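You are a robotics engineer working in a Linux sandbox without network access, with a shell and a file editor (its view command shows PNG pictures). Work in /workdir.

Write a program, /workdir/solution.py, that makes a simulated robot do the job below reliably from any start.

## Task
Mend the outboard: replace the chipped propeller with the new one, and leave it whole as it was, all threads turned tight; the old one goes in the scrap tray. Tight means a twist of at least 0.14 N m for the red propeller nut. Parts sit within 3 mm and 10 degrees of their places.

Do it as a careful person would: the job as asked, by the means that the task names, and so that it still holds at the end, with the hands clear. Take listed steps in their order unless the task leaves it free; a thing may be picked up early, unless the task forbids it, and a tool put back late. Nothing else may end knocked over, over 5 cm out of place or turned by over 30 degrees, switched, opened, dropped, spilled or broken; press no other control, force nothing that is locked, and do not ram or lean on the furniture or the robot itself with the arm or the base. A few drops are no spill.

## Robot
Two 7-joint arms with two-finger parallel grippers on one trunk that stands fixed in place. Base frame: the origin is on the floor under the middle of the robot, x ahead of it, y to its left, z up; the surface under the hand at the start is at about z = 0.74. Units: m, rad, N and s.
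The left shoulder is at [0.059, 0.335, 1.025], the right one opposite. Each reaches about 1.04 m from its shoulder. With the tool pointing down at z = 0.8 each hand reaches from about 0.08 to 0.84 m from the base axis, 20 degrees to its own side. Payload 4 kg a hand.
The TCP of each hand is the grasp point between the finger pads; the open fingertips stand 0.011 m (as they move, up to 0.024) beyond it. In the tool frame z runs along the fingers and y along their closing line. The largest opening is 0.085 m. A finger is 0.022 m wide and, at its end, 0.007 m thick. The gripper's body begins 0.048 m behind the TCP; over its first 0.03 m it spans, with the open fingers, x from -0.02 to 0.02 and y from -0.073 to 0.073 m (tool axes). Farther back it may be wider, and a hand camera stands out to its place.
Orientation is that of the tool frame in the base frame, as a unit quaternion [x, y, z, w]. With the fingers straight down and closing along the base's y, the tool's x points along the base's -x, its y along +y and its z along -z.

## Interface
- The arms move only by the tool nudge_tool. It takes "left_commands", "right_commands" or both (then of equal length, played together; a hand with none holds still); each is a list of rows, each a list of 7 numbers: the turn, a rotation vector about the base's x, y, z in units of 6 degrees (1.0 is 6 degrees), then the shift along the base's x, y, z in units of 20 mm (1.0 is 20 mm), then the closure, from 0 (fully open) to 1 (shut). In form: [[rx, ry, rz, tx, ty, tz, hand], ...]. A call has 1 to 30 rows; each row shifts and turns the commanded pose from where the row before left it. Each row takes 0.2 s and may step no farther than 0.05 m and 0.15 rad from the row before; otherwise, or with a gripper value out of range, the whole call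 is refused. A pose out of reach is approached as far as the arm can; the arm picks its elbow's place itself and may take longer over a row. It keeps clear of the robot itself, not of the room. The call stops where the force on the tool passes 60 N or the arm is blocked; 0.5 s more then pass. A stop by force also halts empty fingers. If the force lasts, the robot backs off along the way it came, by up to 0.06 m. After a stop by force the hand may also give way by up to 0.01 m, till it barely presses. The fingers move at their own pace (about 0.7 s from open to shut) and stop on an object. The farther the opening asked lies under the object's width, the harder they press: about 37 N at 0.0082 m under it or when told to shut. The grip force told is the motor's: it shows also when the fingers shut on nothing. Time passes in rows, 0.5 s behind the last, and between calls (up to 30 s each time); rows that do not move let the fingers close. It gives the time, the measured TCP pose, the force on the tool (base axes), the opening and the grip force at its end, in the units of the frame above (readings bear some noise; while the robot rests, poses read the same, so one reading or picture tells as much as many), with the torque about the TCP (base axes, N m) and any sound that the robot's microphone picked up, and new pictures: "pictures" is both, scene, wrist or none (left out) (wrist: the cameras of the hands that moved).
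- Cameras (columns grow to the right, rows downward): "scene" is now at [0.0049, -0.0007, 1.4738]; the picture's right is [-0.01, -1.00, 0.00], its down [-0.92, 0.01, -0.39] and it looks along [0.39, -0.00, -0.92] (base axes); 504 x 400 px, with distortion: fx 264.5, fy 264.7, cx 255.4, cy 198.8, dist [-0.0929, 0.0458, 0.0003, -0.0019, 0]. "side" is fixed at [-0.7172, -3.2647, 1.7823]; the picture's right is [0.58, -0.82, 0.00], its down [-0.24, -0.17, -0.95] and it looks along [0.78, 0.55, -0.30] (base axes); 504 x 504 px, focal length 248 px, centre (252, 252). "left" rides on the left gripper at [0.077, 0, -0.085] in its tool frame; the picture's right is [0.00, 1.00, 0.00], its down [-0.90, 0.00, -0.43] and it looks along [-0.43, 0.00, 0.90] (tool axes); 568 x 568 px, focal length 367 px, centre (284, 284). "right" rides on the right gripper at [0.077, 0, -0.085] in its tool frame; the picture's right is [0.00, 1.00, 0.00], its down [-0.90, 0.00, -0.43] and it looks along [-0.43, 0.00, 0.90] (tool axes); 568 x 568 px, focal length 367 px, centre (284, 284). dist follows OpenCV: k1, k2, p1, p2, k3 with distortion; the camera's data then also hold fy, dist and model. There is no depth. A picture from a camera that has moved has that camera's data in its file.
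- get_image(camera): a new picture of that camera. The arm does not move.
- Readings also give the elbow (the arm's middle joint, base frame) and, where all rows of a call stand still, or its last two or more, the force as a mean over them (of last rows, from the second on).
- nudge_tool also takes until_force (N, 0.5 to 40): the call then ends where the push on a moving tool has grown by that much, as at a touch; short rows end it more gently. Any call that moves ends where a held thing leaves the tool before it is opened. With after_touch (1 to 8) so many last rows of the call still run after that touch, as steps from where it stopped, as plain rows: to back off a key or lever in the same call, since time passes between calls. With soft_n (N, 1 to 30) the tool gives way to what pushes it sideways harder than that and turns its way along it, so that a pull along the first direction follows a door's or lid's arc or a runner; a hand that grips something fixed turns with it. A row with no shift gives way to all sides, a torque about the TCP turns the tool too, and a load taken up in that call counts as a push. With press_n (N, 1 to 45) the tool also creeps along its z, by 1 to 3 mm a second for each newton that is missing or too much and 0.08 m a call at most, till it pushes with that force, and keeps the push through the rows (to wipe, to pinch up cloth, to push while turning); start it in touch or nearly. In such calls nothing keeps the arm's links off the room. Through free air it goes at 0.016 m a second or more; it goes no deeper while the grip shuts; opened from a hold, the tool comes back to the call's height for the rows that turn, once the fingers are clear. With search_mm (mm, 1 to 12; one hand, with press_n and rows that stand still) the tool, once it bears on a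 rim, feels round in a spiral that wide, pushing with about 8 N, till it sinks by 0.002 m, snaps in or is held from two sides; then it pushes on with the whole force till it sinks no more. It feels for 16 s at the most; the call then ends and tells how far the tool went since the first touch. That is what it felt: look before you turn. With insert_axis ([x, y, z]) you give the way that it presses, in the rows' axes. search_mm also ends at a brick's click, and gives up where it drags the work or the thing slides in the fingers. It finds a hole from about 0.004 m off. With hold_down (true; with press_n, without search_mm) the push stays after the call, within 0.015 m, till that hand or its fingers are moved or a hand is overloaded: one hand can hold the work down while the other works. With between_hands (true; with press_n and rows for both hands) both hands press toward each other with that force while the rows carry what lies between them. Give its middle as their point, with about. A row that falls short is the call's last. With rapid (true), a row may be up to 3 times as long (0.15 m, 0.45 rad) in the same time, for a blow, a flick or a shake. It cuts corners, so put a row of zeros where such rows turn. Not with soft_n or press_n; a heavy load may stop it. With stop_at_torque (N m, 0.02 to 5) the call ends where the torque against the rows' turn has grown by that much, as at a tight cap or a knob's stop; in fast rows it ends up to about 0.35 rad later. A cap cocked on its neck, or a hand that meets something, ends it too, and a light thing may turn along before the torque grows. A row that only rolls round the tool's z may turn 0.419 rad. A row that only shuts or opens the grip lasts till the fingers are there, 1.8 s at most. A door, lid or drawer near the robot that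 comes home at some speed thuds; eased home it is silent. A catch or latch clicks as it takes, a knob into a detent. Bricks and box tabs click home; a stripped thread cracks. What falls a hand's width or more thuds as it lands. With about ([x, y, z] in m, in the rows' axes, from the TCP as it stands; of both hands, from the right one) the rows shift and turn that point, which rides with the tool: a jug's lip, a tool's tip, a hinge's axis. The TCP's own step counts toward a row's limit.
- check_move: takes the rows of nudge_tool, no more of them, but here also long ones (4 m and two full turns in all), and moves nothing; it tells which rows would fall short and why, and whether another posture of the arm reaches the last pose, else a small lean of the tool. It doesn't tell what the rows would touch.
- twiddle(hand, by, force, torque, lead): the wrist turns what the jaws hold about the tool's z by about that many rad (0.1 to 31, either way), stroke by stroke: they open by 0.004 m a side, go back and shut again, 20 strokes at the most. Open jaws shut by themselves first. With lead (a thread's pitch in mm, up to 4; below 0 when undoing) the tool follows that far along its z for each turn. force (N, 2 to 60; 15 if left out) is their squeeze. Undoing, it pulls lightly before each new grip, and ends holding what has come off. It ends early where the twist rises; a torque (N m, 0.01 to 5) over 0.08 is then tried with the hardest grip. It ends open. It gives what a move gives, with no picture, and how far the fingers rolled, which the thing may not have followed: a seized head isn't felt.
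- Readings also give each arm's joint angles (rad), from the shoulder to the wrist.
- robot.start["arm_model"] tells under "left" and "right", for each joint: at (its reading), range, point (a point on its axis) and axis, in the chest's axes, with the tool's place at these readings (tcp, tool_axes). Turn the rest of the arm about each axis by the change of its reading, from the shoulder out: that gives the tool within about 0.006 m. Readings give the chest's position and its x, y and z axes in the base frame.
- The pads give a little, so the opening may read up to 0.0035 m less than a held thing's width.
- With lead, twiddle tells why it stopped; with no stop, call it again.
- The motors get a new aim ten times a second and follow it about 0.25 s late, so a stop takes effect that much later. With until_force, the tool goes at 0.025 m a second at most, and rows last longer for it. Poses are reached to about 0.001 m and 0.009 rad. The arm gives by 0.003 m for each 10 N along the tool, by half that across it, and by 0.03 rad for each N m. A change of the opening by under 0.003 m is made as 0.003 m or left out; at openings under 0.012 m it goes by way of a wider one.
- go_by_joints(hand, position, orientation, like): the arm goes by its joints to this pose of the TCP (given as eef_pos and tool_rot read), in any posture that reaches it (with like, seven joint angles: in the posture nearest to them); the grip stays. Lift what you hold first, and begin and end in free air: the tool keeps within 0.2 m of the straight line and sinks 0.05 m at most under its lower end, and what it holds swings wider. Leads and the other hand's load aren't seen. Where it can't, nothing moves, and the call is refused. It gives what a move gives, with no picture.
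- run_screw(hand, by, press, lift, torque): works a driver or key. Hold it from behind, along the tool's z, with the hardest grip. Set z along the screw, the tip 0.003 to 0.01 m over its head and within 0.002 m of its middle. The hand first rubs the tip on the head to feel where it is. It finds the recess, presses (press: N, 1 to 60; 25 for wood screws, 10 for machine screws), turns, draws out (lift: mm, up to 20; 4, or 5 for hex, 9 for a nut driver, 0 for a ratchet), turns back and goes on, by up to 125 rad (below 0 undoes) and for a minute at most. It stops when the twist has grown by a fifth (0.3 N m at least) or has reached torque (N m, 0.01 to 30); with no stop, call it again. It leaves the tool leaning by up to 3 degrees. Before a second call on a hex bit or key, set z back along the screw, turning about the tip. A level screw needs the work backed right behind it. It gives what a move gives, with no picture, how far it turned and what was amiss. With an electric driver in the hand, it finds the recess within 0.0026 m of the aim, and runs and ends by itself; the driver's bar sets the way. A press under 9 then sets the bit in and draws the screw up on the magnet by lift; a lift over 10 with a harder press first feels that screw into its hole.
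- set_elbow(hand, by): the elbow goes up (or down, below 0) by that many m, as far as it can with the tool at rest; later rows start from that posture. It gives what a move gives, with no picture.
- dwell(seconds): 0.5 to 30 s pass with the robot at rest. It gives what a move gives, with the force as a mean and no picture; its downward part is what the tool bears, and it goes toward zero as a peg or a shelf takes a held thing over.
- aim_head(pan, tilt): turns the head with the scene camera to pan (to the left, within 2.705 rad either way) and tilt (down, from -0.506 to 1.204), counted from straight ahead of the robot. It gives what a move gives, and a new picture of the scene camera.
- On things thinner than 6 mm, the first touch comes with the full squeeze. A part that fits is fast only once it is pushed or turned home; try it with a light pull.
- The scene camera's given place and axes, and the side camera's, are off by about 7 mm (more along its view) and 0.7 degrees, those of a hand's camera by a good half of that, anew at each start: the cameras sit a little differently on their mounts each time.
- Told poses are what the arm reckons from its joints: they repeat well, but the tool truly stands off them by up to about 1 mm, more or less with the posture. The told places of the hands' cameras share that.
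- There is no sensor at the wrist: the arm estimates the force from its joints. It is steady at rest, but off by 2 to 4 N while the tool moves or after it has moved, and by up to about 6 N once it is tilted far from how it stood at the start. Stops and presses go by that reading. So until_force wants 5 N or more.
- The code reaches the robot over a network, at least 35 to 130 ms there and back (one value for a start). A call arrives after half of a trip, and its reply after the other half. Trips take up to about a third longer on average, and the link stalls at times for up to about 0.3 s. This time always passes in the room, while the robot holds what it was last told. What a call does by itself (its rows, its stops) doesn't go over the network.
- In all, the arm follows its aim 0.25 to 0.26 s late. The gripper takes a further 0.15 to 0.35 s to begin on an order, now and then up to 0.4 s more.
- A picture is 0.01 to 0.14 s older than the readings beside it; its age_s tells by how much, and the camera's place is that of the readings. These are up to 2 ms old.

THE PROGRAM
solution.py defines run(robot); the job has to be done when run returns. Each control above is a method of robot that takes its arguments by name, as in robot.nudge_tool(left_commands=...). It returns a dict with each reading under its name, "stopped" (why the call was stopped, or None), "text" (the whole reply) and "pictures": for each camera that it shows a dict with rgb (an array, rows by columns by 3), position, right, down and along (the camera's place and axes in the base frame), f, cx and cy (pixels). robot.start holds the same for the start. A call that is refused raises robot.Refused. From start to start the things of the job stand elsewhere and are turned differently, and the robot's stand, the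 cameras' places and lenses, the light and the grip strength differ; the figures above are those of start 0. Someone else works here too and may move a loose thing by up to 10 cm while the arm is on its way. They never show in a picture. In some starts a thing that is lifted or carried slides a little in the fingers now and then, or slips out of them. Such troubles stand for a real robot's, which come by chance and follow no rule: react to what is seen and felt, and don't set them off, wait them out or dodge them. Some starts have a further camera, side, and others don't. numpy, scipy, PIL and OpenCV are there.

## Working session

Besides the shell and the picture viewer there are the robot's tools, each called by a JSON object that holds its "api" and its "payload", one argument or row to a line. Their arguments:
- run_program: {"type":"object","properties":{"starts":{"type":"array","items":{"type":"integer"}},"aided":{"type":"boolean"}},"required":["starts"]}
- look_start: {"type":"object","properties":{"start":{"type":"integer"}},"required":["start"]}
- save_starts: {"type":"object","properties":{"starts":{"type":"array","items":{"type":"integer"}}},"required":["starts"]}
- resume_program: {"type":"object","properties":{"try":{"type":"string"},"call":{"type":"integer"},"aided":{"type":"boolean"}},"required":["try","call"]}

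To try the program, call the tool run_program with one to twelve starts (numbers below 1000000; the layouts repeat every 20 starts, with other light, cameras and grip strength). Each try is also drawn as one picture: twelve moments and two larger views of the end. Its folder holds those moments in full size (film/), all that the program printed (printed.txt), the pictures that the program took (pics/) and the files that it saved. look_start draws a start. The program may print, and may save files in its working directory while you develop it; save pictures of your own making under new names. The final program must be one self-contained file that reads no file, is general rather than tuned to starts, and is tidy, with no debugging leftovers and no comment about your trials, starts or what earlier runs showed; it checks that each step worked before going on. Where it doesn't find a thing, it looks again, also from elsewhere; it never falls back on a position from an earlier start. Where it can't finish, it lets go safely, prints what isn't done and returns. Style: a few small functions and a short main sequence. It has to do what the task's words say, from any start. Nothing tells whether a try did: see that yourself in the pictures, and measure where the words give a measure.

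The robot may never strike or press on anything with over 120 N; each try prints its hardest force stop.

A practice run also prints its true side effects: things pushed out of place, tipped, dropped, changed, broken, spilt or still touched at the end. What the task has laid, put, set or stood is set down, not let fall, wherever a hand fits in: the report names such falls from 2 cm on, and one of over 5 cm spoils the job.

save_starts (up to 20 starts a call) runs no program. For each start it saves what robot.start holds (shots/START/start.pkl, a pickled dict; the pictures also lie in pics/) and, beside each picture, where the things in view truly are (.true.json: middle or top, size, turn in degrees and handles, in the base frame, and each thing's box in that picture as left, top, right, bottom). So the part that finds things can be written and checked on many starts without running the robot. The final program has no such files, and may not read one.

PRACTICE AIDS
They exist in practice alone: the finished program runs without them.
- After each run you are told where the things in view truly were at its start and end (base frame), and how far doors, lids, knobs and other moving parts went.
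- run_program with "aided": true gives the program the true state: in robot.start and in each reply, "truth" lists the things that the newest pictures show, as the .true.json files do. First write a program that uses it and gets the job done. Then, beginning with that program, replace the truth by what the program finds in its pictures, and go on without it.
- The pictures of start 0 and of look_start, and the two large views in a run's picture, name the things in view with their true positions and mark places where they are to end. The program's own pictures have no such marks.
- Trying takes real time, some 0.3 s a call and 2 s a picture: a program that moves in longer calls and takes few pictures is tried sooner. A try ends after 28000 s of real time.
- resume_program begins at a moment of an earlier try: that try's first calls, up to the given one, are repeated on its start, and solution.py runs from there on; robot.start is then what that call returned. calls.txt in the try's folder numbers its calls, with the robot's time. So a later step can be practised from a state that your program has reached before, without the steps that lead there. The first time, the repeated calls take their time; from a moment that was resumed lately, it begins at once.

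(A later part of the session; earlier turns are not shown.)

View /workdir/runs/070_start416/film.png

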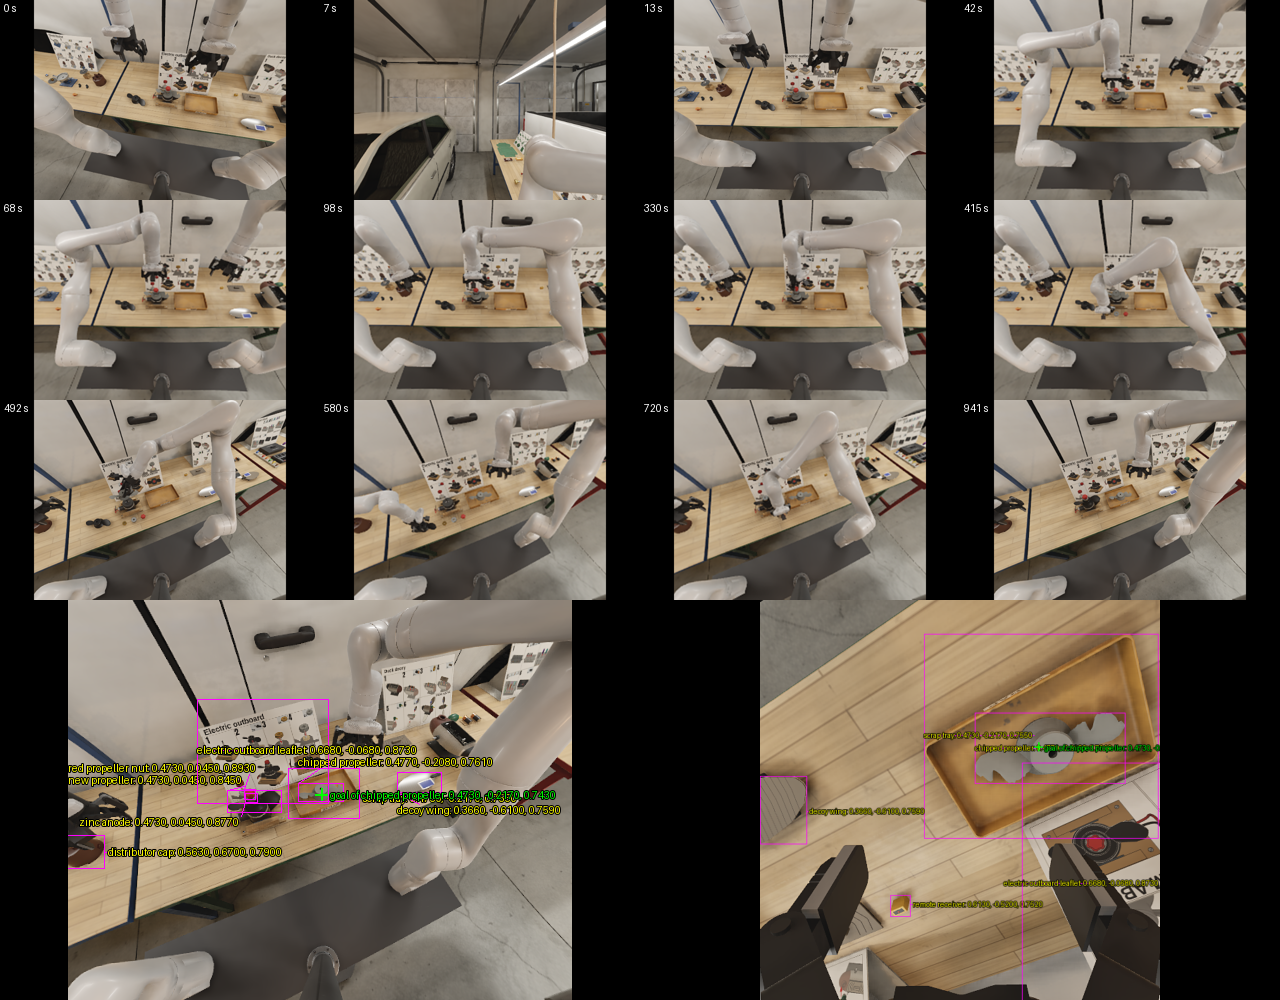

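{"api": "run_program", "payload": {
  "starts": [524,525,526,527,528,529,530,531,532,533,534,535]
}}

```text
start 524: the program ran to its end; ended at 861 s after 232 calls; force stops 0; side effects: none; picture: runs/071_start524/film.png
truly, at the start (base frame, m): new propeller middle [0.571, 0.337, 0.757], turned 121.0 degrees; brass thrust washer middle [0.473, 0.095, 0.866], turned -90.0 degrees; zinc anode middle [0.473, 0.095, 0.877], turned -90.0 degrees; red propeller nut middle [0.473, 0.095, 0.893], turned -90.0 degrees; chipped propeller middle [0.473, 0.095, 0.845], turned -90.0 degrees; scrap tray top [0.473, -0.167, 0.743], turned 90.0 degrees; scrap tray middle [0.473, -0.167, 0.755], turned -90.0 degrees; electric outboard leaflet middle [0.735, -0.019, 0.873], turned -99.0 degrees
truly, at the end (base frame, m): new propeller middle [0.473, 0.094, 0.845], turned 90.0 degrees; brass thrust washer middle [0.472, 0.095, 0.866], turned -90.0 degrees; zinc anode middle [0.473, 0.095, 0.877], turned -90.0 degrees; red propeller nut middle [0.473, 0.095, 0.893], turned -91.0 degrees; chipped propeller middle [0.468, -0.16, 0.761], turned -91.0 degrees; scrap tray top [0.473, -0.167, 0.743], turned 90.0 degrees; scrap tray middle [0.473, -0.167, 0.755], turned -90.0 degrees; distributor cap middle [0.563, 0.72, 0.79], turned -90.0 degrees; remote receiver middle [0.613, -0.47, 0.752], turned 0.0 degrees; decoy wing middle [0.366, -0.56, 0.759], turned 0.0 degrees; electric outboard leaflet middle [0.735, -0.019, 0.873], turned -99.0 degrees
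The new propeller is on, the nut is tight, and the chipped one is in the scrap tray.

start 525: the program ran to its end; ended at 861 s after 227 calls; force stops 0; side effects: none; picture: runs/071_start525/film.png
truly, at the start (base frame, m): new propeller middle [0.459, 0.261, 0.757], turned -121.0 degrees; zinc anode middle [0.423, -0.005, 0.877], turned -90.0 degrees; red propeller nut middle [0.423, -0.005, 0.893], turned -90.0 degrees; chipped propeller middle [0.423, -0.005, 0.845], turned -90.0 degrees; scrap tray top [0.423, -0.267, 0.743], turned 90.0 degrees; scrap tray middle [0.423, -0.267, 0.755], turned -90.0 degrees; electric outboard leaflet middle [0.707, -0.093, 0.873], turned -87.0 degrees
truly, at the end (base frame, m): new propeller middle [0.423, -0.006, 0.845], turned -89.0 degrees; brass thrust washer middle [0.422, -0.005, 0.866], turned -90.0 degrees; zinc anode middle [0.423, -0.005, 0.877], turned -90.0 degrees; red propeller nut middle [0.423, -0.005, 0.893], turned -92.0 degrees; chipped propeller middle [0.42, -0.258, 0.761], turned -90.0 degrees; scrap tray top [0.423, -0.267, 0.743], turned 90.0 degrees; scrap tray middle [0.423, -0.267, 0.755], turned -90.0 degrees; remote receiver middle [0.563, -0.57, 0.752], turned 0.0 degrees; distributor cap middle [0.513, 0.62, 0.79], turned -90.0 degrees; decoy wing middle [0.316, -0.66, 0.759], turned 0.0 degrees; electric outboard leaflet middle [0.707, -0.093, 0.873], turned -87.0 degrees; battery hatch middle [0.563, -0.705, 0.752], turned -90.0 degrees
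The new propeller is on, the nut is tight, and the chipped one is in the scrap tray.

start 526: the program ran to its end; ended at 867 s after 229 calls; force stops 0; side effects: none; picture: runs/071_start526/film.png
truly, at the start (base frame, m): new propeller middle [0.549, 0.299, 0.757], turned -121.0 degrees; brass thrust washer middle [0.423, -0.005, 0.866], turned -90.0 degrees; zinc anode middle [0.423, -0.005, 0.877], turned -90.0 degrees; red propeller nut middle [0.423, -0.005, 0.893], turned -90.0 degrees; chipped propeller middle [0.423, -0.005, 0.845], turned -90.0 degrees; scrap tray top [0.423, -0.267, 0.743], turned 90.0 degrees; electric outboard leaflet middle [0.612, -0.083, 0.873], turned -90.0 degrees; scrap tray middle [0.423, -0.267, 0.755], turned -90.0 degrees
truly, at the end (base frame, m): new propeller middle [0.423, -0.005, 0.845], turned -90.0 degrees; brass thrust washer middle [0.422, -0.005, 0.866], turned -90.0 degrees; zinc anode middle [0.423, -0.004, 0.877], turned -90.0 degrees; red propeller nut middle [0.423, -0.005, 0.893], turned -90.0 degrees; chipped propeller middle [0.422, -0.26, 0.761], turned -90.0 degrees; scrap tray top [0.423, -0.267, 0.743], turned 90.0 degrees; scrap tray middle [0.423, -0.267, 0.755], turned -90.0 degrees; remote receiver middle [0.563, -0.57, 0.752], turned 0.0 degrees; distributor cap middle [0.513, 0.62, 0.79], turned -90.0 degrees; electric outboard leaflet middle [0.612, -0.083, 0.873], turned -90.0 degrees; decoy wing middle [0.316, -0.66, 0.759], turned 0.0 degrees; battery hatch middle [0.563, -0.705, 0.752], turned -90.0 degrees
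The new propeller is on, the nut is tight, and the chipped one is in the scrap tray.

start 527: the program ran to its end; ended at 921 s after 261 calls; force stops 0; side effects: none; picture: runs/071_start527/film.png
truly, at the start (base frame, m): new propeller middle [0.346, 0.253, 0.757], turned -49.0 degrees; zinc anode middle [0.423, -0.005, 0.877], turned -90.0 degrees; red propeller nut middle [0.423, -0.005, 0.893], turned -90.0 degrees; chipped propeller middle [0.423, -0.005, 0.845], turned -90.0 degrees; scrap tray top [0.423, -0.267, 0.743], turned 90.0 degrees; electric outboard leaflet middle [0.659, -0.049, 0.873], turned -88.0 degrees; scrap tray middle [0.423, -0.267, 0.755], turned -90.0 degrees
truly, at the end (base frame, m): new propeller middle [0.423, -0.006, 0.845], turned -90.0 degrees; brass thrust washer middle [0.422, -0.005, 0.866], turned 0.0 degrees; zinc anode middle [0.422, -0.005, 0.877], turned -90.0 degrees; red propeller nut middle [0.423, -0.005, 0.893], turned -90.0 degrees; chipped propeller middle [0.422, -0.258, 0.761], turned -90.0 degrees; scrap tray top [0.423, -0.267, 0.743], turned 90.0 degrees; scrap tray middle [0.423, -0.267, 0.755], turned -90.0 degrees; remote receiver middle [0.563, -0.57, 0.752], turned 0.0 degrees; distributor cap middle [0.513, 0.62, 0.79], turned -90.0 degrees; decoy wing middle [0.316, -0.66, 0.759], turned 0.0 degrees; electric outboard leaflet middle [0.659, -0.049, 0.873], turned -88.0 degrees; battery hatch middle [0.563, -0.705, 0.752], turned -90.0 degrees
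The washer: it is no longer there.
The anode: it has slipped from the fingers.
The new propeller is on, the nut is tight, and the chipped one is in the scrap tray.

start 528: the program ran to its end; ended at 881 s after 228 calls; force stops 0; side effects: none; picture: runs/071_start528/film.png
truly, at the start (base frame, m): new propeller middle [0.471, 0.16, 0.757], turned -113.0 degrees; brass thrust washer middle [0.523, -0.055, 0.866], turned -90.0 degrees; zinc anode middle [0.523, -0.055, 0.877], turned -90.0 degrees; red propeller nut middle [0.523, -0.055, 0.893], turned -90.0 degrees; chipped propeller middle [0.523, -0.055, 0.845], turned -90.0 degrees; scrap tray top [0.523, -0.317, 0.743], turned 90.0 degrees; scrap tray middle [0.523, -0.317, 0.755], turned -90.0 degrees
truly, at the end (base frame, m): new propeller middle [0.523, -0.055, 0.845], turned -89.0 degrees; brass thrust washer middle [0.522, -0.055, 0.866], turned -90.0 degrees; zinc anode middle [0.523, -0.054, 0.877], turned -90.0 degrees; red propeller nut middle [0.523, -0.055, 0.893], turned -90.0 degrees; chipped propeller middle [0.522, -0.308, 0.761], turned -89.0 degrees; scrap tray top [0.523, -0.317, 0.743], turned 90.0 degrees; scrap tray middle [0.523, -0.317, 0.755], turned -90.0 degrees; decoy wing middle [0.416, -0.71, 0.759], turned 0.0 degrees; distributor cap middle [0.613, 0.57, 0.79], turned -90.0 degrees; remote receiver middle [0.663, -0.62, 0.752], turned 0.0 degrees
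The new propeller is on, the nut is tight, and the chipped one is in the scrap tray.

start 529: the program ran to its end; ended at 898 s after 250 calls; force stops 0; side effects: none; picture: runs/071_start529/film.png
truly, at the start (base frame, m): new propeller middle [0.45, 0.253, 0.757], turned 34.0 degrees; brass thrust washer middle [0.473, 0.045, 0.866], turned -90.0 degrees; zinc anode middle [0.473, 0.045, 0.877], turned -90.0 degrees; red propeller nut middle [0.473, 0.045, 0.893], turned -90.0 degrees; chipped propeller middle [0.473, 0.045, 0.845], turned -90.0 degrees; scrap tray top [0.473, -0.217, 0.743], turned 90.0 degrees; scrap tray middle [0.473, -0.217, 0.755], turned -90.0 degrees
truly, at the end (base frame, m): new propeller middle [0.473, 0.045, 0.845], turned 90.0 degrees; brass thrust washer middle [0.472, 0.045, 0.866], turned -89.0 degrees; zinc anode middle [0.473, 0.046, 0.877], turned -89.0 degrees; red propeller nut middle [0.473, 0.045, 0.893], turned -89.0 degrees; chipped propeller middle [0.472, -0.211, 0.761], turned -90.0 degrees; scrap tray top [0.473, -0.217, 0.743], turned 90.0 degrees; scrap tray middle [0.473, -0.217, 0.755], turned -90.0 degrees; distributor cap middle [0.563, 0.67, 0.79], turned -90.0 degrees; remote receiver middle [0.613, -0.52, 0.752], turned 0.0 degrees; decoy wing middle [0.366, -0.61, 0.759], turned 0.0 degrees; electric outboard leaflet middle [0.717, 0.132, 0.873], turned -102.0 degrees
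The washer: it is not in the fingers.
The new propeller is on, the nut is tight, and the chipped one is in the scrap tray.

start 530: the program ran to its end; ended at 868 s after 239 calls; force stops 0; side effects: none; picture: runs/071_start530/film.png
truly, at the start (base frame, m): new propeller middle [0.562, 0.213, 0.757], turned 18.0 degrees; brass thrust washer middle [0.473, -0.105, 0.866], turned -90.0 degrees; zinc anode middle [0.473, -0.105, 0.877], turned -90.0 degrees; red propeller nut middle [0.473, -0.105, 0.893], turned -90.0 degrees; chipped propeller middle [0.473, -0.105, 0.845], turned -90.0 degrees; scrap tray top [0.473, -0.367, 0.743], turned 90.0 degrees; scrap tray middle [0.473, -0.367, 0.755], turned -90.0 degrees; electric outboard leaflet middle [0.726, -0.161, 0.873], turned -90.0 degrees
truly, at the end (base frame, m): new propeller middle [0.473, -0.105, 0.845], turned 89.0 degrees; brass thrust washer middle [0.472, -0.105, 0.866], turned -90.0 degrees; zinc anode middle [0.473, -0.104, 0.877], turned -90.0 degrees; red propeller nut middle [0.473, -0.105, 0.893], turned -89.0 degrees; chipped propeller middle [0.473, -0.364, 0.761], turned -89.0 degrees; scrap tray top [0.473, -0.367, 0.743], turned 90.0 degrees; scrap tray middle [0.473, -0.367, 0.755], turned -90.0 degrees; distributor cap middle [0.563, 0.52, 0.79], turned -90.0 degrees; remote receiver middle [0.613, -0.67, 0.752], turned 0.0 degrees; decoy wing middle [0.366, -0.76, 0.759], turned 0.0 degrees
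The chipped propeller: it has slid in the fingers.
The new propeller is on, the nut is tight, and the chipped one is in the scrap tray.

start 531: the program ran to its end; ended at 900 s after 245 calls; force stops 0; side effects: none; picture: runs/071_start531/film.png
truly, at the start (base frame, m): new propeller middle [0.413, 0.218, 0.757], turned -100.0 degrees; zinc anode middle [0.473, 0.045, 0.877], turned -90.0 degrees; red propeller nut middle [0.473, 0.045, 0.893], turned -90.0 degrees; chipped propeller middle [0.473, 0.045, 0.845], turned -90.0 degrees; scrap tray top [0.473, -0.217, 0.743], turned 90.0 degrees; scrap tray middle [0.473, -0.217, 0.755], turned -90.0 degrees
truly, at the end (base frame, m): new propeller middle [0.473, 0.044, 0.845], turned -91.0 degrees; brass thrust washer middle [0.472, 0.045, 0.866], turned -90.0 degrees; zinc anode middle [0.472, 0.045, 0.877], turned -90.0 degrees; red propeller nut middle [0.473, 0.045, 0.893], turned -89.0 degrees; chipped propeller middle [0.473, -0.205, 0.761], turned -88.0 degrees; scrap tray top [0.473, -0.217, 0.743], turned 90.0 degrees; scrap tray middle [0.473, -0.217, 0.755], turned -90.0 degrees; distributor cap middle [0.563, 0.67, 0.79], turned -90.0 degrees; remote receiver middle [0.613, -0.52, 0.752], turned 0.0 degrees; decoy wing middle [0.366, -0.61, 0.759], turned 0.0 degrees
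The anode: it has slipped from the fingers.
The new propeller is on, the nut is tight, and the chipped one is in the scrap tray.

start 532: the program ran to its end; ended at 859 s after 227 calls; force stops 0; side effects: none; picture: runs/071_start532/film.png
truly, at the start (base frame, m): new propeller middle [0.366, 0.292, 0.757], turned 174.0 degrees; zinc anode middle [0.423, -0.005, 0.877], turned -90.0 degrees; red propeller nut middle [0.423, -0.005, 0.893], turned -90.0 degrees; chipped propeller middle [0.423, -0.005, 0.845], turned -90.0 degrees; scrap tray top [0.423, -0.267, 0.743], turned 90.0 degrees; electric outboard leaflet middle [0.692, 0.052, 0.873], turned -96.0 degrees; scrap tray middle [0.423, -0.267, 0.755], turned -90.0 degrees
truly, at the end (base frame, m): new propeller middle [0.423, -0.005, 0.845], turned -90.0 degrees; brass thrust washer middle [0.423, -0.004, 0.866], turned -90.0 degrees; zinc anode middle [0.423, -0.005, 0.877], turned -90.0 degrees; red propeller nut middle [0.423, -0.005, 0.893], turned -90.0 degrees; chipped propeller middle [0.425, -0.26, 0.761], turned -89.0 degrees; scrap tray top [0.423, -0.267, 0.743], turned 90.0 degrees; scrap tray middle [0.423, -0.267, 0.755], turned -90.0 degrees; remote receiver middle [0.563, -0.57, 0.752], turned 0.0 degrees; distributor cap middle [0.513, 0.62, 0.79], turned -90.0 degrees; decoy wing middle [0.316, -0.66, 0.759], turned 0.0 degrees; electric outboard leaflet middle [0.692, 0.052, 0.873], turned -96.0 degrees; battery hatch middle [0.563, -0.705, 0.752], turned -90.0 degrees
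The new propeller is on, the nut is tight, and the chipped one is in the scrap tray.

start 533: the program ran to its end; ended at 881 s after 237 calls; force stops 0; side effects: none; picture: runs/071_start533/film.png
truly, at the start (base frame, m): new propeller middle [0.567, 0.21, 0.757], turned 163.0 degrees; brass thrust washer middle [0.423, -0.105, 0.866], turned -90.0 degrees; zinc anode middle [0.423, -0.105, 0.877], turned -90.0 degrees; red propeller nut middle [0.423, -0.105, 0.893], turned -90.0 degrees; chipped propeller middle [0.423, -0.105, 0.845], turned -90.0 degrees; scrap tray top [0.423, -0.367, 0.743], turned 90.0 degrees; scrap tray middle [0.423, -0.367, 0.755], turned -90.0 degrees
truly, at the end (base frame, m): new propeller middle [0.423, -0.105, 0.845], turned -91.0 degrees; brass thrust washer middle [0.422, -0.105, 0.866], turned -90.0 degrees; zinc anode middle [0.422, -0.105, 0.877], turned -90.0 degrees; red propeller nut middle [0.423, -0.105, 0.893], turned -90.0 degrees; chipped propeller middle [0.42, -0.359, 0.761], turned -89.0 degrees; scrap tray top [0.423, -0.367, 0.743], turned 90.0 degrees; scrap tray middle [0.423, -0.367, 0.755], turned -90.0 degrees; remote receiver middle [0.563, -0.67, 0.752], turned 0.0 degrees; distributor cap middle [0.513, 0.52, 0.79], turned -90.0 degrees; decoy wing middle [0.316, -0.76, 0.759], turned 0.0 degrees; electric outboard leaflet middle [0.698, -0.161, 0.873], turned -86.0 degrees; battery hatch middle [0.563, -0.805, 0.752], turned -90.0 degrees
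The new propeller is on, the nut is tight, and the chipped one is in the scrap tray.

start 534: the program ran to its end; ended at 876 s after 231 calls; force stops 0; side effects: none; picture: runs/071_start534/film.png
truly, at the start (base frame, m): new propeller middle [0.493, 0.197, 0.757], turned 40.0 degrees; zinc anode middle [0.473, 0.045, 0.877], turned -90.0 degrees; red propeller nut middle [0.473, 0.045, 0.893], turned -90.0 degrees; chipped propeller middle [0.473, 0.045, 0.845], turned -90.0 degrees; scrap tray top [0.473, -0.217, 0.743], turned 90.0 degrees; scrap tray middle [0.473, -0.217, 0.755], turned -90.0 degrees
truly, at the end (base frame, m): new propeller middle [0.473, 0.045, 0.845], turned 90.0 degrees; brass thrust washer middle [0.472, 0.045, 0.866], turned -90.0 degrees; zinc anode middle [0.472, 0.046, 0.877], turned -90.0 degrees; red propeller nut middle [0.473, 0.045, 0.893], turned -88.0 degrees; chipped propeller middle [0.47, -0.208, 0.761], turned -92.0 degrees; scrap tray top [0.473, -0.217, 0.743], turned 90.0 degrees; scrap tray middle [0.473, -0.217, 0.755], turned -90.0 degrees; distributor cap middle [0.563, 0.67, 0.79], turned -90.0 degrees; remote receiver middle [0.613, -0.52, 0.752], turned 0.0 degrees; decoy wing middle [0.366, -0.61, 0.759], turned 0.0 degrees
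The new propeller is on, the nut is tight, and the chipped one is in the scrap tray.

start 535: the program ran to its end; ended at 952 s after 271 calls; force stops 0; side effects: none; picture: runs/071_start535/film.png
truly, at the start (base frame, m): new propeller middle [0.389, 0.128, 0.757], turned -175.0 degrees; zinc anode middle [0.423, -0.055, 0.877], turned -90.0 degrees; red propeller nut middle [0.423, -0.055, 0.893], turned -90.0 degrees; chipped propeller middle [0.423, -0.055, 0.845], turned -90.0 degrees; scrap tray top [0.423, -0.317, 0.743], turned 90.0 degrees; electric outboard leaflet middle [0.69, -0.14, 0.873], turned -87.0 degrees
truly, at the end (base frame, m): new propeller middle [0.423, -0.055, 0.845], turned -90.0 degrees; brass thrust washer middle [0.422, -0.055, 0.866], turned -90.0 degrees; zinc anode middle [0.422, -0.055, 0.877], turned -90.0 degrees; red propeller nut middle [0.423, -0.055, 0.893], turned -89.0 degrees; chipped propeller middle [0.424, -0.31, 0.761], turned -89.0 degrees; scrap tray top [0.423, -0.317, 0.743], turned 90.0 degrees; scrap tray middle [0.423, -0.317, 0.755], turned -90.0 degrees; remote receiver middle [0.563, -0.62, 0.752], turned 0.0 degrees; distributor cap middle [0.513, 0.57, 0.79], turned -90.0 degrees; decoy wing middle [0.316, -0.71, 0.759], turned 0.0 degrees; electric outboard leaflet middle [0.69, -0.14, 0.873], turned -87.0 degrees; battery hatch middle [0.563, -0.755, 0.752], turned -90.0 degrees
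The washer: it has slipped from the fingers.
The new propeller: it has slipped from the fingers.
The anode: it has slipped from the fingers.
The new propeller is on, the nut is tight, and the chipped one is in the scrap tray.
```

```bash
cd /workdir && cmp solution.py dev/final_2.py && echo same && python3 -m py_compile solution.py && wc -l solution.py && grep -nE "open\(|pickle|np\.load|imread|truth|imwrite" solution.py; echo done
```

```text
same
837 solution.py
done
```

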